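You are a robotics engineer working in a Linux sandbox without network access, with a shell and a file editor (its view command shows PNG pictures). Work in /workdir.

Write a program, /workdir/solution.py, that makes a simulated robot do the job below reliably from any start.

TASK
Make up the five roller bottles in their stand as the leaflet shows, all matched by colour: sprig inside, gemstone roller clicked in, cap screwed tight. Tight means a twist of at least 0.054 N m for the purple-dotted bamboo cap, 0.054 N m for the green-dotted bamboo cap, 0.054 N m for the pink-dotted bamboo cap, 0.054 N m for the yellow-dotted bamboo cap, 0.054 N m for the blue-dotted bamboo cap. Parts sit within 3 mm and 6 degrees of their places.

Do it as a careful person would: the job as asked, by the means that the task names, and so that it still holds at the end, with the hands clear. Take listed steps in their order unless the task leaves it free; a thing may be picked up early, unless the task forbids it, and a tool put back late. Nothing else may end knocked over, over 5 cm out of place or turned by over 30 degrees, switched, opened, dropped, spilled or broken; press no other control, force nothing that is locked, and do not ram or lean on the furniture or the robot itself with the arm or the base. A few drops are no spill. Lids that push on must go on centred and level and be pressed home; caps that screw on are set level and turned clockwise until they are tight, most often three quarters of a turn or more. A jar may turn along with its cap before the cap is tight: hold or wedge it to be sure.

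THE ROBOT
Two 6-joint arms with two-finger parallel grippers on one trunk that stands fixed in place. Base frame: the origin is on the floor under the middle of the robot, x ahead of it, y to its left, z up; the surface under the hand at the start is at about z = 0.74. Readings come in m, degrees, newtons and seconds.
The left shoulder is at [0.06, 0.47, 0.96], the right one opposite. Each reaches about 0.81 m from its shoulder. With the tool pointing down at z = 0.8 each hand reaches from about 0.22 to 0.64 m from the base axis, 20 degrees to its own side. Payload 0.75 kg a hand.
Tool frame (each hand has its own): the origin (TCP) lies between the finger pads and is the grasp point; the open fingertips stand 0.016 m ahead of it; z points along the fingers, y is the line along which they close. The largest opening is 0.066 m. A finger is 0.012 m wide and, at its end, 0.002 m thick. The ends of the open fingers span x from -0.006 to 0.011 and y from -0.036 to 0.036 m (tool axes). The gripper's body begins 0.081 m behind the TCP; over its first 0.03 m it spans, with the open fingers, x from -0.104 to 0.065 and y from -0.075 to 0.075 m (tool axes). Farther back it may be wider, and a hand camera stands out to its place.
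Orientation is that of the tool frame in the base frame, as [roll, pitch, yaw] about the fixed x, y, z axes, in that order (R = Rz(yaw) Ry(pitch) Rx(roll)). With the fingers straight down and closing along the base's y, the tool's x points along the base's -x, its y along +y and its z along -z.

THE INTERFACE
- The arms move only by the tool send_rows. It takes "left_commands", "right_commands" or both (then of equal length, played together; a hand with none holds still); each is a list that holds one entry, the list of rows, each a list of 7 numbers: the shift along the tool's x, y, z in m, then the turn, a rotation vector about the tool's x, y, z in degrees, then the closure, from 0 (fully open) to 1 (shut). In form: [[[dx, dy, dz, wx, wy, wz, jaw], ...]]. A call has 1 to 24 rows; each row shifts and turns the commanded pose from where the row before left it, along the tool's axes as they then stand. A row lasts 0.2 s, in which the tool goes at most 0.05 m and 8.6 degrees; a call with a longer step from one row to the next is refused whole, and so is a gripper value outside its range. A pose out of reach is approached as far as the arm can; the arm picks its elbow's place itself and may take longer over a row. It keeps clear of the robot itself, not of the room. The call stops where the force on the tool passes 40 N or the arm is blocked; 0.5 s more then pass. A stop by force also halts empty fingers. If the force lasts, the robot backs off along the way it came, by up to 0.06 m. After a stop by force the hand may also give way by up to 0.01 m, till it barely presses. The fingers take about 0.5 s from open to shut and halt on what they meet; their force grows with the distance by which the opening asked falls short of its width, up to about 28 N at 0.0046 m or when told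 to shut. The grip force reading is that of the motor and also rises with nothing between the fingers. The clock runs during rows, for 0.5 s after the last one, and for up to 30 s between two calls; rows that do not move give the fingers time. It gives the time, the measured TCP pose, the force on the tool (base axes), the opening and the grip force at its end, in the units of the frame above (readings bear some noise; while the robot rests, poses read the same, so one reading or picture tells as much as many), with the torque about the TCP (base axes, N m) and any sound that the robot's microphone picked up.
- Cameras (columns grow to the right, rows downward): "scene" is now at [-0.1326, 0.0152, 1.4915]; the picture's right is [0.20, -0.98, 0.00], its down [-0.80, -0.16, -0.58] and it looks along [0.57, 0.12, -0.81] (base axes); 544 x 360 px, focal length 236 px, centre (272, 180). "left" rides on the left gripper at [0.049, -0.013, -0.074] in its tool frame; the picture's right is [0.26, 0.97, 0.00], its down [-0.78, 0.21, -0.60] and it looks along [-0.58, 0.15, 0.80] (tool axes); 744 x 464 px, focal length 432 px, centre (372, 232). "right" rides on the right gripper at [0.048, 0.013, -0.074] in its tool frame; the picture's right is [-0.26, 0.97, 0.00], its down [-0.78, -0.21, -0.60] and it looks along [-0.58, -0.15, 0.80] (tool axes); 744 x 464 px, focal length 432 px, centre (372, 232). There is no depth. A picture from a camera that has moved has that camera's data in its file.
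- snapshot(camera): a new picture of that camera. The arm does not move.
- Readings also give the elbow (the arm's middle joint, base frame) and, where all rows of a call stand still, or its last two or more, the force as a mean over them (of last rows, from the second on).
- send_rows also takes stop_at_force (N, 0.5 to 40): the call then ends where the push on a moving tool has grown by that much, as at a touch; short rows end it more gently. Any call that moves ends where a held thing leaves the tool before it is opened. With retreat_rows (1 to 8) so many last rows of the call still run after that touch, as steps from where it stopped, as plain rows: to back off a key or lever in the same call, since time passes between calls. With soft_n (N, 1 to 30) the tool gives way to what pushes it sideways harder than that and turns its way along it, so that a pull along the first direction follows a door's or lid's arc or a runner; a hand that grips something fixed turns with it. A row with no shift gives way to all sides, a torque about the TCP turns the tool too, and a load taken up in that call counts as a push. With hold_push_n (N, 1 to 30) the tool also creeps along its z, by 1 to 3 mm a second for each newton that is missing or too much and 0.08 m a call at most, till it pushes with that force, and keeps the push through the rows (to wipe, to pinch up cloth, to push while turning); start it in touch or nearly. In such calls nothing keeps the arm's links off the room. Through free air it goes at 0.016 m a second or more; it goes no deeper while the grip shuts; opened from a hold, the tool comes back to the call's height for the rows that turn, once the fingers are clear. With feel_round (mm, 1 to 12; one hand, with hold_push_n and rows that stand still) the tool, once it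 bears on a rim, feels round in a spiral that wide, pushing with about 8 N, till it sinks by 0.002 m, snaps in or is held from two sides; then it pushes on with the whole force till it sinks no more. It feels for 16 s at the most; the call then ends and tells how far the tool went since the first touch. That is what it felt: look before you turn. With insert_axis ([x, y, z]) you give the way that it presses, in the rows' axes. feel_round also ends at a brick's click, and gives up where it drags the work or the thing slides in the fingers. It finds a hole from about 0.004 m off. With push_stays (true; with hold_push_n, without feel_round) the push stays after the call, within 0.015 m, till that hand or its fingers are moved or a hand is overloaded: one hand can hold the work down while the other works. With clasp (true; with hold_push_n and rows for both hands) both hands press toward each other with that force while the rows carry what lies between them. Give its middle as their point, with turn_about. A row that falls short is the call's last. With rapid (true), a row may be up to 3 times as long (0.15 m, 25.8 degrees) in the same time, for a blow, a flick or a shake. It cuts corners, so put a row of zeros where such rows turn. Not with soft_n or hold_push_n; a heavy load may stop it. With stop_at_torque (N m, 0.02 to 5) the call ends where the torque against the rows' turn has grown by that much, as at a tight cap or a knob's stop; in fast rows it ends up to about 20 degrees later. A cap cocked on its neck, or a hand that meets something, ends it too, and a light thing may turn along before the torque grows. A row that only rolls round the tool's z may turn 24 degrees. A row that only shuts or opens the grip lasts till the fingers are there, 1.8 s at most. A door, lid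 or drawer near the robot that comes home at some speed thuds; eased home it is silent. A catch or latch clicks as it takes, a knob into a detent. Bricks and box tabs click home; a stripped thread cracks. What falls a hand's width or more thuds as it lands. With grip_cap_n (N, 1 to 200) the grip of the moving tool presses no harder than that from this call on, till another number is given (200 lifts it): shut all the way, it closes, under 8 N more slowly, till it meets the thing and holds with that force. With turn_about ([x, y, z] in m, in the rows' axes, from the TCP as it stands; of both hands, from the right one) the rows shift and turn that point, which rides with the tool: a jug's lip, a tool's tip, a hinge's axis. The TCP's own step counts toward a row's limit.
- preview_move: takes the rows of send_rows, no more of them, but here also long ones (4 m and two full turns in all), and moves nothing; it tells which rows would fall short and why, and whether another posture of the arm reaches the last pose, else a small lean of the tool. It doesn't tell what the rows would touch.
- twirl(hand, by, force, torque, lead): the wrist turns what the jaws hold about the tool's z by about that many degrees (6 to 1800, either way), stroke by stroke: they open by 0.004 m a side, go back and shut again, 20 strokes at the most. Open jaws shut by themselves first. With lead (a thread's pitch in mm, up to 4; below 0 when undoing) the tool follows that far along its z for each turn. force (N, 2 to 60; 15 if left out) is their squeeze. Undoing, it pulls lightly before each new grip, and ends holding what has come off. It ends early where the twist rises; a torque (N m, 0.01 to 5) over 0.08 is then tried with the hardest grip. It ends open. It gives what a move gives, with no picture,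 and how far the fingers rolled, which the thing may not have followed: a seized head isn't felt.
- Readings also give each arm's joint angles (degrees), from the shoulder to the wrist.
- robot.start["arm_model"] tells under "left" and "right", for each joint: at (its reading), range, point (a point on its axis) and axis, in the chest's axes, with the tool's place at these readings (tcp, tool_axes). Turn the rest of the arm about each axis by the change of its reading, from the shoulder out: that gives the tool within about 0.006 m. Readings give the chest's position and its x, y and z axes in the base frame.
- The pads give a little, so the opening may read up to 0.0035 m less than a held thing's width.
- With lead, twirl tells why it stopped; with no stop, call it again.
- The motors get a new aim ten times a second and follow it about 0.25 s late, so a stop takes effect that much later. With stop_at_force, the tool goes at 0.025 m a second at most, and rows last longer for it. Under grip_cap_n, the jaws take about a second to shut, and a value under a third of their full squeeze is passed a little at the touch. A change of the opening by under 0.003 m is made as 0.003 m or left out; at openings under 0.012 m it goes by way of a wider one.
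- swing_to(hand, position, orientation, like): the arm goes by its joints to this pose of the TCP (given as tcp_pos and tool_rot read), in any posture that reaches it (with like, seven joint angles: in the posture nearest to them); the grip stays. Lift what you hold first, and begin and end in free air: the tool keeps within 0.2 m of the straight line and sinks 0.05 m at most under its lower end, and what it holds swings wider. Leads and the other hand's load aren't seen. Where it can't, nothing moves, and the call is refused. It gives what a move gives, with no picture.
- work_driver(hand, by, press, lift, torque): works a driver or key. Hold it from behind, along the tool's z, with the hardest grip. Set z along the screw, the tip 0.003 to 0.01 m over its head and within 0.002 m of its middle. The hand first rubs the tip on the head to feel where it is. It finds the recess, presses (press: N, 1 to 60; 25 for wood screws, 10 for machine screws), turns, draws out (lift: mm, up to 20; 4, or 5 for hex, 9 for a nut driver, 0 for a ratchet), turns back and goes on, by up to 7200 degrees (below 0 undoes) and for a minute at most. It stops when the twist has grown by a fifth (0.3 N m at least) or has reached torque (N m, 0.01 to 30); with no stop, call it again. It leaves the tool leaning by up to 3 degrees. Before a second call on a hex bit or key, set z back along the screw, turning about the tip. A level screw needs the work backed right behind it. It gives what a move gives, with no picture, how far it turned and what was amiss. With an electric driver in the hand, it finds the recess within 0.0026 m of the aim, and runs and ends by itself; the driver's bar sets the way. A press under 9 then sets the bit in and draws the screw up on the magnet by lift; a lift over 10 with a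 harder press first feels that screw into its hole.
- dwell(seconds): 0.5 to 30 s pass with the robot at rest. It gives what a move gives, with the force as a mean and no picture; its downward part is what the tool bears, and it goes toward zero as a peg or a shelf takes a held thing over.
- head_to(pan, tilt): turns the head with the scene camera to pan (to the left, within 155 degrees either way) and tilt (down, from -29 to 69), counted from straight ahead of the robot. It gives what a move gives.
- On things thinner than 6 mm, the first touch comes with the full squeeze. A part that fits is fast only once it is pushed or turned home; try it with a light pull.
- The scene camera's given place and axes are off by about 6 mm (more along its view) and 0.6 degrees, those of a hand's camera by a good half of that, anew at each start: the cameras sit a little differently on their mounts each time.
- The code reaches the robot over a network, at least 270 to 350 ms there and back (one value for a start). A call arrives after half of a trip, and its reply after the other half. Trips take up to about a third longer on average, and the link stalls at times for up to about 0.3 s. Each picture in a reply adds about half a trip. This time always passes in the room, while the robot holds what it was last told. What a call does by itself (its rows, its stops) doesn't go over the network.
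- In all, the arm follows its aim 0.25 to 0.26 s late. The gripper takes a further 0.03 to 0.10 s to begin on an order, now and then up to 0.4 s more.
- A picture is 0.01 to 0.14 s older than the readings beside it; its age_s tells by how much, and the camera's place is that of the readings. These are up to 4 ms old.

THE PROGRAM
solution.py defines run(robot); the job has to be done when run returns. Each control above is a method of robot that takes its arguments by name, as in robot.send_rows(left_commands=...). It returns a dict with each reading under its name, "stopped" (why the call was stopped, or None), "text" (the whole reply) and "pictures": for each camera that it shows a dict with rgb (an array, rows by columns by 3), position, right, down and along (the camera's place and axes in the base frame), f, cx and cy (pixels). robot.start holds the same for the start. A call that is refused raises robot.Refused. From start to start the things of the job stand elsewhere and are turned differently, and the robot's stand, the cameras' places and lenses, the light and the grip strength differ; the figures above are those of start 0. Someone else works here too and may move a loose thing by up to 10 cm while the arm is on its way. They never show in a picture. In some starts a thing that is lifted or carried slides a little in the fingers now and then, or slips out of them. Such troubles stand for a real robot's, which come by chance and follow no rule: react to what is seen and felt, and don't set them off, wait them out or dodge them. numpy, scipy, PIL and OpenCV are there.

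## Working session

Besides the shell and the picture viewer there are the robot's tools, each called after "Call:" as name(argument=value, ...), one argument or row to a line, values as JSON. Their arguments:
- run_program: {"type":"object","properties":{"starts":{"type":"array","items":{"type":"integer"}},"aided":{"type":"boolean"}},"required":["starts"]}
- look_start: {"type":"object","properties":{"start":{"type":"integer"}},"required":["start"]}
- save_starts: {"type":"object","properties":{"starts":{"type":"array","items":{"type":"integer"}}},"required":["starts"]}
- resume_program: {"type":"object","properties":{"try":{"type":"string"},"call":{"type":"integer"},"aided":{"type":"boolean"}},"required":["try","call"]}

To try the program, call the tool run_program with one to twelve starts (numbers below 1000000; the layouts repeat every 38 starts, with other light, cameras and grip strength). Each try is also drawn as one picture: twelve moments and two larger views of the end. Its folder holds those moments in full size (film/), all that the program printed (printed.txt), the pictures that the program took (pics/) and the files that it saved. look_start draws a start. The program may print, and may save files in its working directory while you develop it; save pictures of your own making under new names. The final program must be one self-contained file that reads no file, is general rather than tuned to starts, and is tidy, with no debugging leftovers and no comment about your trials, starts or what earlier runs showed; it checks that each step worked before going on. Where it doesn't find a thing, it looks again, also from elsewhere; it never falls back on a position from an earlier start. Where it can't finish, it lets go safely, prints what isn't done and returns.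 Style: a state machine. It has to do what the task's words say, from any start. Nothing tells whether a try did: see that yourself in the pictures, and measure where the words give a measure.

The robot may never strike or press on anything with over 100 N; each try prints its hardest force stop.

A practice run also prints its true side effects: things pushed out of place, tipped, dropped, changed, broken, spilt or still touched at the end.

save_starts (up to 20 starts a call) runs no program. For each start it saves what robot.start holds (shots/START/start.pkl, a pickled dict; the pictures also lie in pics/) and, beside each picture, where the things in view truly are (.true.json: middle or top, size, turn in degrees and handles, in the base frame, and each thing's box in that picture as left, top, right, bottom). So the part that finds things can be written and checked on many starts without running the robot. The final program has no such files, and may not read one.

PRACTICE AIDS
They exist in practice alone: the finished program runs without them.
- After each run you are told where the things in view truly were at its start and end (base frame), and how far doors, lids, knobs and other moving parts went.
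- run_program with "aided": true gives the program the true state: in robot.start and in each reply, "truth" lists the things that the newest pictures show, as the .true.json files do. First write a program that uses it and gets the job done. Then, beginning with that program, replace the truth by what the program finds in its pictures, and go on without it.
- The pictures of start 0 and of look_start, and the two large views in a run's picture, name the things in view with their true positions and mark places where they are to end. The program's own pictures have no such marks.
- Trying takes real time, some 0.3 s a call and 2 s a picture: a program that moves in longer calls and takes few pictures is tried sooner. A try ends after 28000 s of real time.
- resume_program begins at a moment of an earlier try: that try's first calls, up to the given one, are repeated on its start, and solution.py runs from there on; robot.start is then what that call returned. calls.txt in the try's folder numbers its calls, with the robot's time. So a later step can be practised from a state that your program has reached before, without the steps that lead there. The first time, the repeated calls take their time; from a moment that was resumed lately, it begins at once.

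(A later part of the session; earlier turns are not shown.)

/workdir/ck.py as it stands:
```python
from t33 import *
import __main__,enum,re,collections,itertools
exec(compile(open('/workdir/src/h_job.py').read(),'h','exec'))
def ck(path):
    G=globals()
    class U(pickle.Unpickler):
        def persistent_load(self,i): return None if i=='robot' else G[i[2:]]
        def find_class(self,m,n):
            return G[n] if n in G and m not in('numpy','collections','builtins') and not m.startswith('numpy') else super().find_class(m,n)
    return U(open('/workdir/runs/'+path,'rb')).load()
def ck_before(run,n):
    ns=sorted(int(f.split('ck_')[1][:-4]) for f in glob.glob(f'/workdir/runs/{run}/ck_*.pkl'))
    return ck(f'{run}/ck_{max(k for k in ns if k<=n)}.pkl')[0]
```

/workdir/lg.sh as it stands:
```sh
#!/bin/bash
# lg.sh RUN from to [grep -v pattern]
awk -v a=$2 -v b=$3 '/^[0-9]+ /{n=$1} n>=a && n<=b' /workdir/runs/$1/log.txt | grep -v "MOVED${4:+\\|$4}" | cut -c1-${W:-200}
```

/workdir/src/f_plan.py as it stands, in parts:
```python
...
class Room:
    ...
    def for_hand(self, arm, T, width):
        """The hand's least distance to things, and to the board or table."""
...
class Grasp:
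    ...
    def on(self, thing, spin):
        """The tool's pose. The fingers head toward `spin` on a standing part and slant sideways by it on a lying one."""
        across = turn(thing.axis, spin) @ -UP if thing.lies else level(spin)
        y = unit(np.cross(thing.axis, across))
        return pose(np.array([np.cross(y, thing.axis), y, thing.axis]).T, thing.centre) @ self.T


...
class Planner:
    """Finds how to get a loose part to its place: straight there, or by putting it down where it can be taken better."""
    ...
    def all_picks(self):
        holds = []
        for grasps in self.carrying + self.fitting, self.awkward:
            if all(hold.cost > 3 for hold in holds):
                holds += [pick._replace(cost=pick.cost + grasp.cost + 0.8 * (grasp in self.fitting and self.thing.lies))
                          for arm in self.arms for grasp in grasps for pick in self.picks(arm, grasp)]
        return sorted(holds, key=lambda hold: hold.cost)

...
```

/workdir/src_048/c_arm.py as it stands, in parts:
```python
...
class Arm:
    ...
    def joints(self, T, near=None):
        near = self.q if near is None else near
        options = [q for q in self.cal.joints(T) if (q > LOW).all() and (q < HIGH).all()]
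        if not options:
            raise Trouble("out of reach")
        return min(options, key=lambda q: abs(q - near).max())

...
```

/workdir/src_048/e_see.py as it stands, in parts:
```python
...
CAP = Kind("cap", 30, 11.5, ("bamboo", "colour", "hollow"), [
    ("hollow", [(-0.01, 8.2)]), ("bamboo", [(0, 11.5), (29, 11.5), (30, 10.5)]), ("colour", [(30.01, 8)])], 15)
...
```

```bash
cd /workdir; ./lg.sh 048_start29 1620 1645 | cut -c1-200; cat src/y_dev.py | head -100; ./b.sh 048_start29/ck_1630.pkl
```

```text
1625 VERIFY green cap t=2732
1630   stand [40.9 2.4] -0.9 3 ('[41.0 2.0 15.0]', -1.0)
1630   seen green bottle [47.0 48.3 50.0] [ 0.  0. 10.] m 0.58  err [1.0 0.3 -0.0] tilt 0
1630   seen green cap [47.0 48.5 97.0] [ 0.  0. 10.] m 0.58  err [1.0 0.5 -0.0] tilt 0
1630   height green cap 82.0
1630 LOCATE a cap t=2736
1634   seen a cap [184.0 -169.4 2.5] [ 0.8 10.   0. ] m 0.81  err [-0.0 -0.4 -0.5] tilt 90 purple
1641   seen a cap [184.0 -169.6 2.5] [ 0.8 10.   0. ] m 0.78  err [-0.0 -0.6 -0.5] tilt 90 purple
1641 PLAN a cap t=2748
  plan None
1641  TROUBLE there is no way to take it | w 66.0 [106.8 -167.3 63.6] [ 27.8  43.7  92.9 -44.1 -19.3 138.5]
1641 RECOVER a cap t=2748
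1645 LOCATE a cap t=2751

import pickle,time,os,traceback
np.set_printoptions(precision=1,suppress=True,linewidth=220)
LOG=open('log.txt','w')
NAMES=dict(purple=('lavender','amethyst','purple'),green=('rosemary','jade','green'),pink=('heather','rose q','pink'),yellow=('goldenrod','citrine','yellow'),blue=('cornflower','lapis','blue-d'))
BUDGET,TIME=4200,12000
class D: state='';tr=[];n=0;truth={};origin=None;pics=0;meta=[];t0=time.time()
def log(*a): print(*a,file=LOG,flush=True)
def mm(v): return '['+' '.join('%.1f'%x for x in np.asarray(v)*1000)+']'
def true_of(kind,colour,near=None):
    c=[(k,t) for k,t in D.truth.items() if any(k.startswith(NAMES[c_]) for c_ in ([colour] if colour else NAMES)) and (kind.name if kind is not ROLLER else 'ball') in k]
    if not c or D.origin is None: return None
    o=[(np.array(t['centre'])-D.origin,t['yaw'],t['tilt'],t['n'],k) for k,t in c]
    return min(o,key=lambda x:np.linalg.norm(x[0]-near) if near is not None else 0)
def vs(t):
    r=true_of(t.kind,t.colour,t.centre)
    return '' if r is None else ' err %s tilt %s%s%s'%(mm(t.centre-r[0]),r[2],'' if r[3]==D.n else ' (old)','' if t.colour else ' '+r[4][:6])
GLOBALS={id(v):k for k,v in list(globals().items()) if isinstance(v,Kind)}
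ALLG=[g for v in GRASPS.values() for l in v for g in l]
def dump(obj,path,robot):
    class P(pickle.Pickler):
        def persistent_id(self,o):
            if o is robot: return 'robot'
            if id(o) in GLOBALS: return 'g:'+GLOBALS[id(o)]
            if isinstance(o,type) and globals().get(o.__name__) is o and o.__module__==Job.__module__: return 'g:'+o.__name__
    with open(path,'wb') as f: P(f).dump(obj)
def load(path,robot):
    class U(pickle.Unpickler):
        def persistent_load(self,i): return robot if i=='robot' else globals()[i[2:]]
    return U(open(path,'rb')).load()
_placed=Arm.look
def _look(self):
    p=_placed(self);j=self.rig
    D.meta.append(dict({k:v for k,v in p.__dict__.items() if k not in('rgb','raw','hidden')},gains=self.cal.gains,n=D.n,i=D.pics,state=D.state,thing=j.thing and (j.thing.kind.name,j.thing.colour,j.thing.centre,j.thing.axis),held=j.held and (j.held.centre,j.held.axis),stand=j.world.stand,truth={k:t for k,t in D.truth.items() if t['n']==D.n},origin=D.origin))
    return p
Arm.look=_look
def hs(h): return '%s%s%d/%d%+d q3=%d q5=%d'%(h.arm.side[0],'E' if h.grasp.ends else 'S' if h.grasp.shallow else '',h.grasp.lean,h.grasp.roll//180,h.spin,h.q[2],h.q[4])
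def dev(j,what,*a):
    arm=j and j.arm
    if what=='call':
        D.n+=1;r=a[1];D.pics+=a[0]=='snapshot'
        for t in r.get('truth') or []:
            o=D.truth.get(t['name'])
            if o and D.origin is not None and not t['name'].startswith(('candle','drip')) and np.linalg.norm(np.array(o['centre'])-t['centre'])>(0.012 if 'sprig' in t['name'] else 0.0045) and not (j.thing and j.thing.colour and t['name'].startswith(NAMES[j.thing.colour]) and (j.thing.kind.name if j.thing.kind is not ROLLER else 'ball') in t['name'] and D.state not in('LOCATE','PLAN','SURVEY')) and D.state!='TIGHTEN':
                log(D.n,' MOVED',t['name'],'since',o['n'],mm(np.array(o['centre'])-D.origin),'->',mm(np.array(t['centre'])-D.origin),t['tilt'])
            D.truth[t['name']]=dict(t,n=D.n)
        if D.n>BUDGET or time.time()-D.t0>TIME: raise KeyboardInterrupt('budget')
        if r.get('stopped'): log(D.n,' STOP',r['stopped'][:90])
        elif a[0]!='snapshot':
            for l in r.get('text','').split('\n'):
                if l.strip() and not l.startswith(('left','right','clock','chest','head pan','truth','stops so far')): log(D.n,' TEXT',l[:200])
    elif what=='state':
        D.state=a[0].name
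        if a[0] is not State.CHOOSE: log(D.n,D.state,j.thing,'t=%d'%(time.time()-D.t0))
        if a[0] in(State.CHOOSE,State.PARK):
            pic,way,j.picture,j.way=j.picture,j.way,None,None;dump((j,D.n,D.truth,D.origin),'ck_%d.pkl'%D.n,j.robot);j.picture,j.way=pic,way
            pickle.dump(D.meta,open('meta.pkl','wb'))
    elif what=='trouble': isinstance(a[0],Trouble) or log(traceback.format_exc());log(D.n,' TROUBLE',a[0],'| w %.1f'%(arm.width*1000) if arm else '',mm(arm.T[:3,3]) if arm else '',arm.q if arm else '')
    elif what=='board':
        p=a[0][:3,3];D.origin=np.r_[np.round((p[:2]-[0.425,-0.015])/0.05)*0.05+[0.425,-0.015],0.749];log(' board',mm(p),'%.2f'%a[1])
    elif what=='seen': log(D.n,'  seen',a[0],mm(a[0].centre),a[0].axis*10,'m %.2f'%a[1],vs(a[0]))
    elif what=='stand':
        t=D.truth.get('roller bottle stand');log(D.n,'  stand',mm(a[0][:2,3]),'%.1f'%bearing(a[0][:3,0]),a[1],t and (mm(np.array(t['centre'])-D.origin),t['yaw']+90))
    elif what=='plan': p=a[0];D.tr=[];log('  plan',p and ('%.1f'%p.cost,hs(p.pick),'open %.1f'%(p.pick.opening*1000),hs(p.put),mm(p.goal.centre),p.final))
    elif what=='gripped': log(D.n,'  grip w %.1f f %.1f'%(arm.width*1000,arm.squeeze),'miss',mm(arm.T[:3,3]-j.way.pick.grasp.on(j.thing,j.way.pick.spin)[:3,3]),' '.join(D.tr) if j.thing.kind is SPRIG else '')
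    elif what=='held':
        T=j.picture.tool;h,m=in_hand(j.held,j.picture);log(D.n,'  held m %.2f'%m,'moved',mm(T[:3,:3]@(h.foot-j.held.foot)),'prior',vs(j.held.carried(T)),'w %.1f f %.1f'%(arm.width*1000,arm.squeeze))
    elif what=='pinched': D.tr.append('%.1f/%.1f'%(arm.width*1000,arm.squeeze))
    elif what=='note': log(D.n,'  note',*['%.2f'%x if isinstance(x,float) else x for x in a])
    elif what=='height': log(D.n,'  height',a[1],a[0].name,a[2] and '%.1f'%(a[2]*1000))
    elif what=='astray': log(D.n,' ASTRAY',a[0].q,'leg',a[1][0],a[1][-1],mm(a[0].T[:3,3]))
    elif what=='tipped': log(D.n,'  tipped',a[0],'%d'%bearing(a[1]))
    elif what=='target':
        t=D.truth.get('roller bottle stand');b=true_of(BOTTLE,a[0].colour)
        log('  entry tilt %.0f q3 %d'%(np.degrees(np.arccos(a[1].axis[2])),arm.q[2]),'seat err',mm((a[0].centre-b[0])[:2]) if b and a[0].kind is not BOTTLE else t and mm(a[0].centre[:2]-apply(pose(rot_z(t['yaw']+90),np.array(t['centre'])-D.origin),[HOLE_X,SLOT_Y[a[0].colour],0])[:2]));D.tr=[]
    elif what=='descend': D.tr.append('%.1f/%.1f/%.0f'%(np.hypot(*a[0][:2])*1000,a[1]*1000,arm.force[2]))
    elif what=='lowered': log(D.n,'  lowered',mm(a[0][:2]),'z %.1f'%(a[1]*1000),' '.join(D.tr));D.tr=[]
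    elif what=='pressed': log(D.n,'  press',a[0],mm(apply(arm.T,a[1])),arm.force)
    elif what=='stroke': log('  stroke',a[0].arm.side,a[0].grasp and (a[0].grasp.lean,a[0].grasp.roll,len(a[0].path)))
    elif what=='turned':
        s=''
        if AIDED:
            j.call('snapshot',camera=arm.side);c,b=(true_of(k,j.thing.colour) for k in(CAP,BOTTLE))
            t=D.truth['roller bottle stand']
            if c and b: s='capz %d bottle %d tilt %d rel %d stand %s %d%s'%(c[0][2]*1000,b[1],b[2],(b[1]-c[1])%360,mm((np.array(t['centre'])-D.origin)[:2]),t['tilt'],'' if c[3]==b[3]==D.n else ' (old)')
        log(D.n,'  turned %.0f'%a[0],bool(a[1]),'Mz %.2f'%arm.torque[2],s)
def run(robot):
    global AIDED
    AIDED='truth' in robot.start
    try:
        if RESUME:
            j,D.n,D.truth,D.origin=load('/workdir/runs/'+RESUME,robot);j.run(State.CHOOSE)
        else: Job(robot).run()
    except KeyboardInterrupt: log('BUDGET')
    except Exception: log(traceback.format_exc());raise
    finally: pickle.dump(D.meta,open('meta.pkl','wb'));log('END',D.n,'t=%d'%(time.time()-D.t0))
```

Call:
resume_program(
  try="048_start29",
  call=1630,
  aided=true,
)

```text
start 29: the program ran to its end; ended at 4030 s after 697 calls; force stops 0; side effects: none; picture: runs/049_start29/film.png
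truly, at the start (base frame, m): lavender roller bottle middle [0.444, 0.326, 0.793], turned -154.0 degrees; lavender sprig middle [0.4, 0.279, 0.78], turned -90.0 degrees; rosemary roller bottle middle [0.565, 0.392, 0.784], turned -50.0 degrees; rosemary sprig middle [0.4, 0.171, 0.78], turned -90.0 degrees; heather roller bottle middle [0.603, 0.199, 0.793], turned -153.0 degrees; heather sprig middle [0.4, 0.243, 0.78], turned -90.0 degrees; goldenrod roller bottle middle [0.443, 0.206, 0.793], turned 169.0 degrees; goldenrod sprig middle [0.4, 0.315, 0.78], turned -90.0 degrees; cornflower roller bottle middle [0.551, 0.262, 0.793], turned 163.0 degrees; cornflower sprig middle [0.4, 0.207, 0.78], turned -90.0 degrees; amethyst roller ball middle [0.313, 0.028, 0.747], turned 174.0 degrees; purple-dotted bamboo cap middle [0.659, -0.134, 0.752], turned 176.0 degrees; jade roller ball middle [0.438, -0.253, 0.756], turned -105.0 degrees; green-dotted bamboo cap middle [0.545, -0.197, 0.761], turned 60.0 degrees; rose quartz roller ball middle [0.31, -0.191, 0.747], turned 135.0 degrees; pink-dotted bamboo cap middle [0.493, -0.231, 0.761], turned 55.0 degrees
truly, at the end (base frame, m): heather roller bottle middle [0.52, 0.038, 0.799], turned 134.0 degrees; heather sprig middle [0.52, 0.039, 0.79], turned -25.0 degrees; goldenrod roller bottle middle [0.519, -0.008, 0.799], turned -137.0 degrees; goldenrod sprig middle [0.519, -0.007, 0.79], turned -39.0 degrees; cornflower roller bottle middle [0.518, -0.054, 0.799], turned 164.0 degrees; cornflower sprig middle [0.518, -0.054, 0.789], turned -20.0 degrees; purple-dotted bamboo cap middle [0.521, 0.129, 0.846], turned 178.0 degrees; green-dotted bamboo cap middle [0.52, 0.083, 0.846], turned 38.0 degrees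; pink-dotted bamboo cap middle [0.52, 0.038, 0.846], turned -154.0 degrees; yellow-dotted bamboo cap middle [0.519, -0.008, 0.846], turned -11.0 degrees; blue-dotted bamboo cap middle [0.518, -0.054, 0.846], turned -52.0 degrees; candle cup middle [0.58, 0.495, 0.766], turned -90.0 degrees; cream candle middle [0.57, 0.648, 0.799], turned -90.0 degrees; drip dish middle [0.58, 0.57, 0.756], turned -90.0 degrees
plan (a cap): there is no way to take it
plan (a cap): there is no way to take it
plan (a cap): there is no way to take it
plan (a cap): there is no way to take it
plan (a cap): there is no way to take it
All five bottles are made up.
```

```bash
cd /workdir; ls runs | tail -3; cut -c1-230 runs/049_start29/log.txt | head -120
```

```text
048_start35
048_start37
049_start29
1630 LOCATE a cap t=2321
1634   seen a cap [183.7 -169.3 2.5] [ 0.7 10.   0. ] m 0.81  err [-0.3 -0.3 -0.5] tilt 90 purple
1641   seen a cap [183.8 -169.4 2.5] [ 0.8 10.   0. ] m 0.76  err [-0.2 -0.4 -0.5] tilt 90 purple
1641 PLAN a cap t=2334
  plan None
1641  TROUBLE there is no way to take it | w 66.0 [107.7 -166.9 64.2] [ 27.7  43.8  92.6 -44.4 -19.3 138.6]
1641 RECOVER a cap t=2334
1645 LOCATE a cap t=2337
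1652   seen a cap [184.1 -169.6 2.5] [ 0.8 10.   0. ] m 0.81  err [0.1 -0.6 -0.5] tilt 90 purple
1659   seen a cap [184.2 -169.5 2.5] [ 0.8 10.   0. ] m 0.77  err [0.2 -0.5 -0.5] tilt 90 purple
1659 PLAN a cap t=2349
  plan None
1659  TROUBLE there is no way to take it | w 66.0 [107.0 -166.0 64.1] [ 27.9  43.8  92.8 -43.5 -19.4 137.9]
1659 RECOVER a cap t=2350
1663 LOCATE a cap t=2353
1670   seen a cap [184.0 -169.3 2.5] [ 0.7 10.   0. ] m 0.82  err [-0.0 -0.3 -0.5] tilt 90 purple
1677   seen a cap [184.1 -169.4 2.5] [ 0.8 10.   0. ] m 0.78  err [0.1 -0.4 -0.5] tilt 90 purple
1677 PLAN a cap t=2366
  plan None
1677  TROUBLE there is no way to take it | w 66.0 [105.3 -166.0 63.0] [ 28.   43.7  93.1 -43.1 -19.2 137.5]
1677 RECOVER a cap t=2366
1681 LOCATE a cap t=2370
1688   seen a cap [183.8 -169.1 2.5] [ 0.7 10.   0. ] m 0.81  err [-0.2 -0.1 -0.5] tilt 90 purple
1695   seen a cap [184.1 -169.1 2.5] [ -0.5 -10.    0. ] m 0.76  err [0.1 -0.1 -0.5] tilt 90 purple
1695 PLAN a cap t=2383
  plan None
1695  TROUBLE there is no way to take it | w 66.0 [106.7 -166.9 64.5] [ 28.   43.6  93.  -42.7 -19.1 137. ]
1695 RECOVER a cap t=2384
1699 LOCATE a cap t=2387
1705   seen a cap [183.8 -168.7 2.5] [ 0.7 10.   0. ] m 0.73  err [-0.2 0.3 -0.5] tilt 90 purple
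1708   seen a cap [184.0 -169.0 2.5] [ 0.8 10.   0. ] m 0.76  err [0.0 0.0 -0.5] tilt 90 purple
1708 PLAN a cap t=2396
  plan None
1708  TROUBLE there is no way to take it | w 66.0 [150.3 -146.4 94.9] [ 29.5  48.3  65.9  18.7  25.3 110.3]
1708 RECOVER a cap t=2396
1712 VERIFY purple cap t=2399
1716   stand [41.2 2.5] -0.8 2 ('[40.0 2.0 14.0]', -1.0)
1716   seen purple bottle [48.8 93.7 50.0] [ 0.  0. 10.] m 0.54  err [0.8 0.7 -0.0] tilt 0
1716   seen purple cap [48.8 94.2 105.9] [ 0.  0. 10.] m 0.09  err [-135.2 263.2 102.9] tilt 90
1716   height purple cap None
1719   stand [40.0 2.2] -1.2 2 ('[40.0 2.0 14.0]', -1.0)
1719   seen purple bottle [48.2 93.5 50.0] [ 0.  0. 10.] m 0.56  err [0.2 0.5 -0.0] tilt 0
1719   seen purple cap [48.0 93.1 104.5] [ 0.  0. 10.] m 0.04  err [-136.0 262.1 101.5] tilt 90
1719   height purple cap None
1722   stand [40.8 2.4] -1.0 3 ('[40.0 2.0 14.0]', -1.0)
1722   seen purple bottle [48.3 94.0 50.0] [ 0.  0. 10.] m 0.52  err [0.3 1.0 -0.0] tilt 0
1722   seen purple cap [48.1 94.5 105.3] [ 0.  0. 10.] m 0.03  err [-135.9 263.5 102.3] tilt 90
1722   height purple cap None
1722 SURVEY purple cap t=2411
1781   seen a cap [184.0 -168.6 2.5] [ 0.5 10.   0. ] m 0.66  err [0.0 0.4 -0.5] tilt 90 purple
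1781   seen a cap [-77.5 -263.5 23.5] [9.8 1.8 0. ] m 0.00  err [-120.5 -174.5 -73.5] tilt 0 blue-d
1781 VERIFY purple cap t=2497
1785   stand [40.7 2.4] -0.9 2 ('[40.0 2.0 14.0]', -1.0)
1785   seen purple bottle [48.5 93.6 50.0] [ 0.  0. 10.] m 0.54  err [0.5 0.6 -0.0] tilt 0
1785   seen purple cap [48.5 95.3 105.6] [ 0.  0. 10.] m 0.07  err [-135.5 264.3 102.6] tilt 90
1785   height purple cap None
1788   stand [40.6 2.1] -1.0 2 ('[40.0 2.0 14.0]', -1.0)
1788   seen purple bottle [48.5 93.2 50.0] [ 0.  0. 10.] m 0.58  err [0.5 0.2 -0.0] tilt 0
1788   seen purple cap [48.0 92.2 105.0] [ 0.  0. 10.] m 0.05  err [-136.0 261.2 102.0] tilt 90
1788   height purple cap None
1791   stand [40.8 2.6] -0.8 3 ('[40.0 2.0 14.0]', -1.0)
1791   seen purple bottle [48.3 94.0 50.0] [ 0.  0. 10.] m 0.53  err [0.3 1.0 -0.0] tilt 0
1791   seen purple cap [48.0 94.5 105.3] [ 0.  0. 10.] m 0.03  err [-136.0 263.5 102.3] tilt 90
1791   height purple cap None
1791 SURVEY purple cap t=2509
1850   seen a cap [184.0 -168.3 2.5] [ 0.5 10.   0. ] m 0.63  err [-0.0 0.7 -0.5] tilt 90 purple
1850   seen a cap [-74.9 -264.4 23.5] [ 0.4 10.   0. ] m 0.00  err [-117.9 -175.4 -73.5] tilt 0 blue-d
1850 VERIFY purple cap t=2596
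1854   stand [40.6 2.3] -0.9 2 ('[40.0 2.0 14.0]', -1.0)
1854   seen purple bottle [48.5 93.5 50.0] [ 0.  0. 10.] m 0.55  err [0.5 0.5 -0.0] tilt 0
1854   seen purple cap [48.5 94.1 105.5] [ 0.  0. 10.] m 0.08  err [-135.5 263.1 102.5] tilt 90
1854   height purple cap None
1857   stand [40.8 2.4] -0.9 1 ('[40.0 2.0 14.0]', -1.0)
1860   stand [40.8 2.2] -0.9 3 ('[40.0 2.0 14.0]', -1.0)
1860   seen purple bottle [48.4 93.7 50.0] [ 0.  0. 10.] m 0.53  err [0.4 0.7 -0.0] tilt 0
1860   seen purple cap [48.1 94.5 105.4] [ 0.  0. 10.] m 0.03  err [-135.9 263.5 102.4] tilt 90
1860   height purple cap None
1860 SURVEY purple cap t=2608
1919   seen a cap [184.0 -168.6 2.5] [ 0.7 10.   0. ] m 0.69  err [0.0 0.4 -0.5] tilt 90 (old) purple
1919   seen a cap [-70.1 -259.4 23.5] [  0.7 -10.    0. ] m 0.00  err [-113.1 -170.4 -73.5] tilt 0 blue-d
1919 VERIFY purple cap t=2696
1923   stand [40.7 2.1] -0.8 2 ('[40.0 2.0 14.0]', -1.0)
1923   seen purple bottle [48.5 93.3 50.0] [ 0.  0. 10.] m 0.54  err [0.5 0.3 -0.0] tilt 0
1923   seen purple cap [48.5 93.4 105.3] [ 0.  0. 10.] m 0.08  err [-135.5 262.4 102.3] tilt 90 (old)
1923   height purple cap None
1926   stand [40.7 2.4] -0.8 1 ('[40.0 2.0 14.0]', -1.0)
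1929   stand [40.8 2.2] -1.0 3 ('[40.0 2.0 14.0]', -1.0)
1929   seen purple bottle [48.5 93.8 50.0] [ 0.  0. 10.] m 0.52  err [0.5 0.8 -0.0] tilt 0
1929   seen purple cap [48.0 94.8 105.3] [ 0.  0. 10.] m 0.03  err [-136.0 263.8 102.3] tilt 90 (old)
1929   height purple cap None
1929 SURVEY purple cap t=2708
1990   seen a cap [184.0 -168.6 2.5] [ 0.6 10.   0. ] m 0.65  err [0.0 0.4 -0.5] tilt 90 purple
1990   seen a cap [-73.9 -228.0 23.5] [-10.    0.9   0. ] m 0.24  err [-116.9 -139.0 -73.5] tilt 0 blue-d
1990 VERIFY purple cap t=2802
1994   stand [40.6 2.0] -0.9 2 ('[40.0 2.0 14.0]', -1.0)
1994   seen purple bottle [48.5 93.3 50.0] [ 0.  0. 10.] m 0.55  err [0.5 0.3 -0.0] tilt 0
1994   seen purple cap [48.5 94.7 105.7] [ 0.  0. 10.] m 0.08  err [-135.5 263.7 102.7] tilt 90
1994   height purple cap None
1997   stand [40.7 2.2] -0.9 2 ('[40.0 2.0 14.0]', -1.0)
1997   seen purple bottle [48.6 93.2 50.0] [ 0.  0. 10.] m 0.56  err [0.6 0.2 -0.0] tilt 0
1997   seen purple cap [48.7 93.4 104.4] [ 0.  0. 10.] m 0.04  err [-135.3 262.4 101.4] tilt 90
1997   height purple cap None
2000   stand [40.5 2.2] -0.9 3 ('[40.0 2.0 14.0]', -1.0)
2000   seen purple bottle [48.3 93.5 50.0] [ 0.  0. 10.] m 0.54  err [0.3 0.5 -0.0] tilt 0
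2000   seen purple cap [48.1 94.0 105.2] [ 0.  0. 10.] m 0.03  err [-135.9 263.0 102.2] tilt 90
2000   height purple cap None
2000 SURVEY purple cap t=2815
2060   seen a cap [184.0 -168.7 2.5] [ 0.3 10.   0. ] m 0.64  err [0.0 0.3 -0.5] tilt 90 purple
2060   seen a cap [-70.1 -193.2 27.0] [ -0.  -0. -10.] m 0.00  err [-113.1 -104.2 -70.0] tilt 0 blue-d
2060 VERIFY purple cap t=2899
2064   stand [40.8 2.2] -0.8 2 ('[40.0 2.0 14.0]', -1.0)
2064   seen purple bottle [48.7 93.4 50.0] [ 0.  0. 10.] m 0.54  err [0.7 0.4 -0.0] tilt 0
2064   seen purple cap [48.7 94.1 105.0] [ 0.  0. 10.] m 0.07  err [-135.3 263.1 102.0] tilt 90
2064   height purple cap None
2067   stand [40.2 2.1] -1.2 2 ('[40.0 2.0 14.0]', -1.0)
2067   seen purple bottle [48.4 93.2 50.0] [ 0.  0. 10.] m 0.57  err [0.4 0.2 -0.0] tilt 0
2067   seen purple cap [48.4 93.2 105.7] [ 0.  0. 10.] m 0.05  err [-135.6 262.2 102.7] tilt 90
2067   height purple cap None
2070   stand [40.9 2.3] -0.9 3 ('[40.0 2.0 14.0]', -1.0)
2070   seen purple bottle [48.8 93.8 50.0] [ 0.  0. 10.] m 0.54  err [0.8 0.8 -0.0] tilt 0
```

```bash
cd /workdir; ./lg.sh 049_start29 2120 2400 | cut -c1-230; ls runs/049_start29/ck_*
```

```text
2129   seen purple cap [184.0 -168.6 2.5] [ 0.5 10.   0. ] m 0.67  err [-0.0 0.4 -0.5] tilt 90 (old)
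2129   seen a cap [-70.6 -260.0 27.0] [ -0.  -0. -10.] m 0.00  err [-113.6 -171.0 -70.0] tilt 0 blue-d
2129 LOCATE purple cap t=2998
2132   seen purple cap [183.6 -169.4 2.5] [ 0.9 10.   0. ] m 0.88  err [-0.4 -0.4 -0.5] tilt 90
2139   seen purple cap [183.9 -169.4 2.5] [ 0.9 10.   0. ] m 0.78  err [-0.1 -0.4 -0.5] tilt 90
2139 PLAN purple cap t=3011
  plan ('13.7', 'rE90/0-44 q3=45 q5=41', 'open 40.0', 'rE90/0+0 q3=54 q5=69', '[-110.0 -35.0 11.5]', False)
2139 PICK purple cap t=3012
2146   seen purple cap [184.6 -169.5 2.5] [ 0.9 10.   0. ] m 0.78  err [0.6 -0.5 -0.5] tilt 90
2146   seen purple cap [184.0 -169.4 2.5] [ 0.8 10.   0. ] m 0.81  err [0.0 -0.4 -0.5] tilt 90
2153   grip w 29.0 f 27.0 miss [0.3 -0.5 -0.2] 
2154 SET_DOWN purple cap t=3026
2158   held m 0.62 moved [0.2 -0.4 -0.3] prior  err [-0.4 -0.2 2.5] tilt 93 w 28.1 f 27.3
2167 LOCATE purple cap t=3049
2170   seen purple cap [-108.3 -33.5 11.5] [-9.5 -3.2  0. ] m 0.76  err [-0.3 0.5 0.5] tilt 90
2173   seen purple cap [-108.3 -33.6 11.5] [-9.4 -3.4  0. ] m 0.77  err [-0.3 0.4 0.5] tilt 90
2173 PLAN purple cap t=3056
  plan ('0.3', 'l38/1+0 q3=59 q5=74', 'open 33.0', 'l38/1-48 q3=93 q5=22', '[46.8 94.2 102.0]', True)
2173 PICK purple cap t=3056
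2178   seen purple cap [-108.9 -33.8 11.5] [-9.4 -3.4  0. ] m 0.81  err [-0.9 0.2 0.5] tilt 90
2178   seen purple cap [-108.7 -33.6 11.5] [-9.4 -3.5  0. ] m 0.79  err [-0.7 0.4 0.5] tilt 90
2184   grip w 21.8 f 26.8 miss [1.0 -1.6 0.1] 
2185 INSERT purple cap t=3070
2189   held m 0.76 moved [-0.5 -0.1 -0.0] prior  err [-0.0 -0.0 0.2] tilt 0 w 21.8 f 27.1
  entry tilt 0 q3 91 seat err [-1.2 1.2]
2205   lowered [0.0 0.0] z 86.8 1.0/11.1/2 1.0/4.8/1 1.1/1.9/0 0.6/1.5/0 0.1/1.0/1 0.5/0.5/1 0.5/-1.1/1 0.5/-1.7/1 1.3/-3.2/1 1.2/-4.7/1 0.9/-7.5/1 0.7/-10.7/2 0.9/-13.1/0 1.1/-16.3/1 1.1/-18.5/1 1.2/
2205 PRESS purple cap t=3094
2206   press 3 [45.8 94.0 86.6] [-0.2  0.1  2.3]
2207   press 6 [45.5 93.8 86.7] [ 1.1 -0.2  4. ]
2211 VERIFY purple cap t=3105
2218   stand [40.6 2.2] -0.8 3 ('[40.0 2.0 14.0]', -1.0)
2218   seen purple bottle [48.6 94.9 50.0] [ 0.  0. 10.] m 0.58  err [0.6 -0.1 -0.0] tilt 0
2218   seen purple cap [48.6 94.9 101.3] [ 0.  0. 10.] m 0.67  err [0.6 -0.1 -0.7] tilt 0
2218   height purple cap 86.3
2218 SCREW purple cap t=3112
  stroke left (14, 0, 16)
2236   turned 120 False Mz 0.03 capz 100 bottle -56 tilt 0 rel 7 stand [40.0 2.0] 0
2247   turned 120 False Mz 0.05 capz 99 bottle -59 tilt 1 rel 124 stand [41.0 2.0] 0
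2257   turned 120 False Mz 0.03 capz 98 bottle -65 tilt 0 rel 238 stand [41.0 2.0] 0
2267   turned 120 False Mz 0.03 capz 97 bottle -71 tilt 1 rel 352 stand [41.0 2.0] 0
2275   turned 88 False Mz 0.01 capz 97 bottle -102 tilt 1 rel 49 stand [41.0 2.0] 0
2277 TIGHTEN purple cap t=3261
2280   tipped 11 -174
2281  STOP stopped in row 12 (left hand): the torque grew by the amount asked; the commanded pose is 
2282   turned 44 True Mz -0.07 capz 97 bottle -107 tilt 9 rel 73 stand [40.0 2.0] 1
2291   tipped 11 45
2292  STOP stopped in row 3 (left hand): the torque grew by the amount asked; the commanded pose is n
2293   turned 1 True Mz -0.07 capz 97 bottle -108 tilt 9 rel 74 stand [40.0 2.0] 0
2299 VERIFY purple cap t=3319
2302   stand [40.3 2.5] -0.9 2 ('[40.0 2.0 14.0]', -1.0)
2302   seen purple bottle [46.3 93.8 50.0] [ 0.  0. 10.] m 0.56  err [0.3 -0.2 -0.0] tilt 0
2302   seen purple cap [46.3 93.9 97.0] [ 0.  0. 10.] m 0.61  err [0.3 -0.1 -0.0] tilt 0
2302   height purple cap 82.0
2302 INSPECT purple cap t=3323
2305   stand [40.5 2.6] -0.9 1 ('[40.0 2.0 14.0]', -1.0)
2308   stand [39.7 2.3] -1.1 2 ('[40.0 2.0 14.0]', -1.0)
2308   seen purple bottle [46.2 93.6 50.0] [ 0.  0. 10.] m 0.57  err [0.2 -0.4 -0.0] tilt 0
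2308   seen purple cap [46.1 93.5 97.1] [ 0.  0. 10.] m 0.73  err [0.1 -0.5 0.1] tilt 0
2308   height purple cap 82.1
2311   stand [40.6 2.4] -0.8 3 ('[40.0 2.0 14.0]', -1.0)
2311   seen green bottle [46.8 48.3 50.0] [ 0.  0. 10.] m 0.59  err [1.8 0.3 -0.0] tilt 0
2311   seen green cap [46.8 48.6 96.9] [ 0.  0. 10.] m 0.58  err [1.8 0.6 -0.1] tilt 0
2311   height green cap 81.9
2314   stand [40.6 2.6] -0.9 4 ('[40.0 2.0 14.0]', -1.0)
2314   seen pink bottle [46.1 3.1 50.0] [ 0.  0. 10.] m 0.66  err [1.1 0.1 -0.0] tilt 0
2314   seen pink cap [46.1 3.2 97.0] [ 0.  0. 10.] m 0.65  err [1.1 0.2 -0.0] tilt 0
2314   height pink cap 82.0
2317   stand [40.9 2.3] -0.9 4 ('[40.0 2.0 14.0]', -1.0)
2317   seen yellow bottle [46.7 -43.0 50.0] [ 0.  0. 10.] m 0.63  err [2.7 -0.0 -0.0] tilt 0
2317   seen yellow cap [46.7 -42.8 96.4] [ 0.  0. 10.] m 0.55  err [2.7 0.2 -0.6] tilt 0
2317   height yellow cap 81.4
2324   stand [40.3 2.7] -0.7 2 ('[40.0 2.0 14.0]', -1.0)
2324   seen blue bottle [45.3 -88.8 50.0] [ 0.  0. 10.] m 0.57  err [2.3 0.2 -0.0] tilt 0
2324   seen blue cap [45.3 -88.3 96.9] [ 0.  0. 10.] m 0.60  err [2.3 0.7 -0.1] tilt 0
2324   height blue cap 81.9
2324 PARK blue cap t=3346
2327 REPORT blue cap t=3351
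END 2327 t=3351
runs/049_start29/ck_1630.pkl
runs/049_start29/ck_1645.pkl
runs/049_start29/ck_1663.pkl
runs/049_start29/ck_1681.pkl
runs/049_start29/ck_1699.pkl
runs/049_start29/ck_1712.pkl
runs/049_start29/ck_1722.pkl
runs/049_start29/ck_1781.pkl
runs/049_start29/ck_1791.pkl
runs/049_start29/ck_1850.pkl
runs/049_start29/ck_1860.pkl
runs/049_start29/ck_1919.pkl
runs/049_start29/ck_1929.pkl
runs/049_start29/ck_1990.pkl
runs/049_start29/ck_2000.pkl
runs/049_start29/ck_2060.pkl
runs/049_start29/ck_2070.pkl
runs/049_start29/ck_2129.pkl
runs/049_start29/ck_2302.pkl
runs/049_start29/ck_2324.pkl
```

```bash
cd /workdir; cat > t69.py <<'E'
from ck import *
np.set_printoptions(precision=1,suppress=True,linewidth=200)
for n in 1645,1699,1781,2129:
  j=ck_before('049_start29',n);w=j.world;arm=j.arms[1]
  print(n,[(str(t),t.centre*1000) for t in w.loose],dict(j.failures))
  t=[t for t in w.loose if t.kind is CAP and t.centre[0]>0.17][0]
  for loose in list(w.loose),[t]:
    w.loose=loose
    P=Planner(w,j.arms,t,[])
    print('  picks',len(P.all_picks()))
    for g in P.carrying:
      if g.ends:
        for spin in (-48,-44,-40,-37,-33,33,37,40,44,48):
          T=g.on(t,spin);qs=arm.cal.joints(T)
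          r=np.array(P.room_now.for_hand(arm,T,g.width+0.0056))*1000
          if qs and r[0]>-2: print('    ',g.roll,spin,qs[0][:3],r)
E
python t69.py
```

```text
1645 [('yellow roller', array([ 131.3, -213.7,   15.3])), ('a cap', array([ 183.8, -169.4,    2.5]))] {'moving pink roller': 1, 'moving green roller': 1, 'moving purple roller': 1, 'moving a cap': 1, 'a cap': 4, 'moving pink cap': 1, 'green cap': 1, 'moving green cap': 1}
  picks 0
     0 -40 [35.6 68.4 41.1] [0.4 2.3]
     0 -37 [35.1 70.2 36.2] [2.6 2.3]
     0 -33 [34.4 74.2 26.5] [2.8 2.2]
  picks 1
     0 -48 [37.1 66.1 50.1] [2.8 2.6]
     0 -44 [36.4 66.9 46.2] [2.8 2.4]
     0 -40 [35.6 68.4 41.1] [2.8 2.3]
     0 -37 [35.1 70.2 36.2] [2.8 2.3]
     0 -33 [34.4 74.2 26.5] [2.8 2.2]
1699 [('yellow roller', array([ 131.3, -213.7,   15.3])), ('a cap', array([ 184.1, -169.1,    2.5]))] {'moving pink roller': 1, 'moving green roller': 1, 'moving purple roller': 1, 'moving a cap': 1, 'a cap': 7, 'moving pink cap': 1, 'green cap': 1, 'moving green cap': 1}
  picks 0
     180 33 [34.1 72.9 29.1] [2.8 2.2]
     180 37 [34.8 69.3 38.1] [2.8 2.3]
     180 40 [35.3 67.6 42.9] [1.5 2.3]
     180 44 [36.  66.1 47.9] [-1.3  2.4]
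  picks 1
     180 33 [34.1 72.9 29.1] [2.8 2.2]
     180 37 [34.8 69.3 38.1] [2.8 2.3]
     180 40 [35.3 67.6 42.9] [2.8 2.3]
     180 44 [36.  66.1 47.9] [2.8 2.4]
     180 48 [36.7 65.3 51.8] [2.8 2.6]
1781 [('a cap', array([ 184. , -168.6,    2.5]))] {'moving pink roller': 1, 'moving green roller': 1, 'moving purple roller': 1, 'moving a cap': 1, 'a cap': 8, 'moving pink cap': 1, 'green cap': 1, 'moving green cap': 1, 'purple cap': 1, 'finding a cap': 1}
  picks 1
     0 -48 [36.7 65.3 51.7] [2.8 2.6]
     0 -44 [36.  66.2 47.7] [2.8 2.4]
     0 -40 [35.4 67.7 42.7] [2.8 2.3]
     0 -37 [34.8 69.4 37.9] [2.8 2.3]
     0 -33 [34.1 73.  28.8] [2.8 2.2]
  picks 1
     0 -48 [36.7 65.3 51.7] [2.8 2.6]
     0 -44 [36.  66.2 47.7] [2.8 2.4]
     0 -40 [35.4 67.7 42.7] [2.8 2.3]
     0 -37 [34.8 69.4 37.9] [2.8 2.3]
     0 -33 [34.1 73.  28.8] [2.8 2.2]
2129 [('purple cap', array([ 184. , -168.6,    2.5]))] {'moving pink roller': 1, 'moving green roller': 1, 'moving purple roller': 1, 'moving a cap': 1, 'a cap': 8, 'moving pink cap': 1, 'green cap': 1, 'moving green cap': 1, 'purple cap': 6, 'finding a cap': 6}
  picks 1
     0 -48 [36.8 65.6 51.2] [2.8 2.6]
     0 -44 [36.1 66.4 47.2] [2.8 2.4]
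     0 -40 [35.4 67.9 42.1] [2.8 2.3]
     0 -37 [34.9 69.7 37.3] [2.8 2.3]
     0 -33 [34.2 73.4 28. ] [2.8 2.2]
  picks 1
     0 -48 [36.8 65.6 51.2] [2.8 2.6]
     0 -44 [36.1 66.4 47.2] [2.8 2.4]
     0 -40 [35.4 67.9 42.1] [2.8 2.3]
     0 -37 [34.9 69.7 37.3] [2.8 2.3]
     0 -33 [34.2 73.4 28. ] [2.8 2.2]
```

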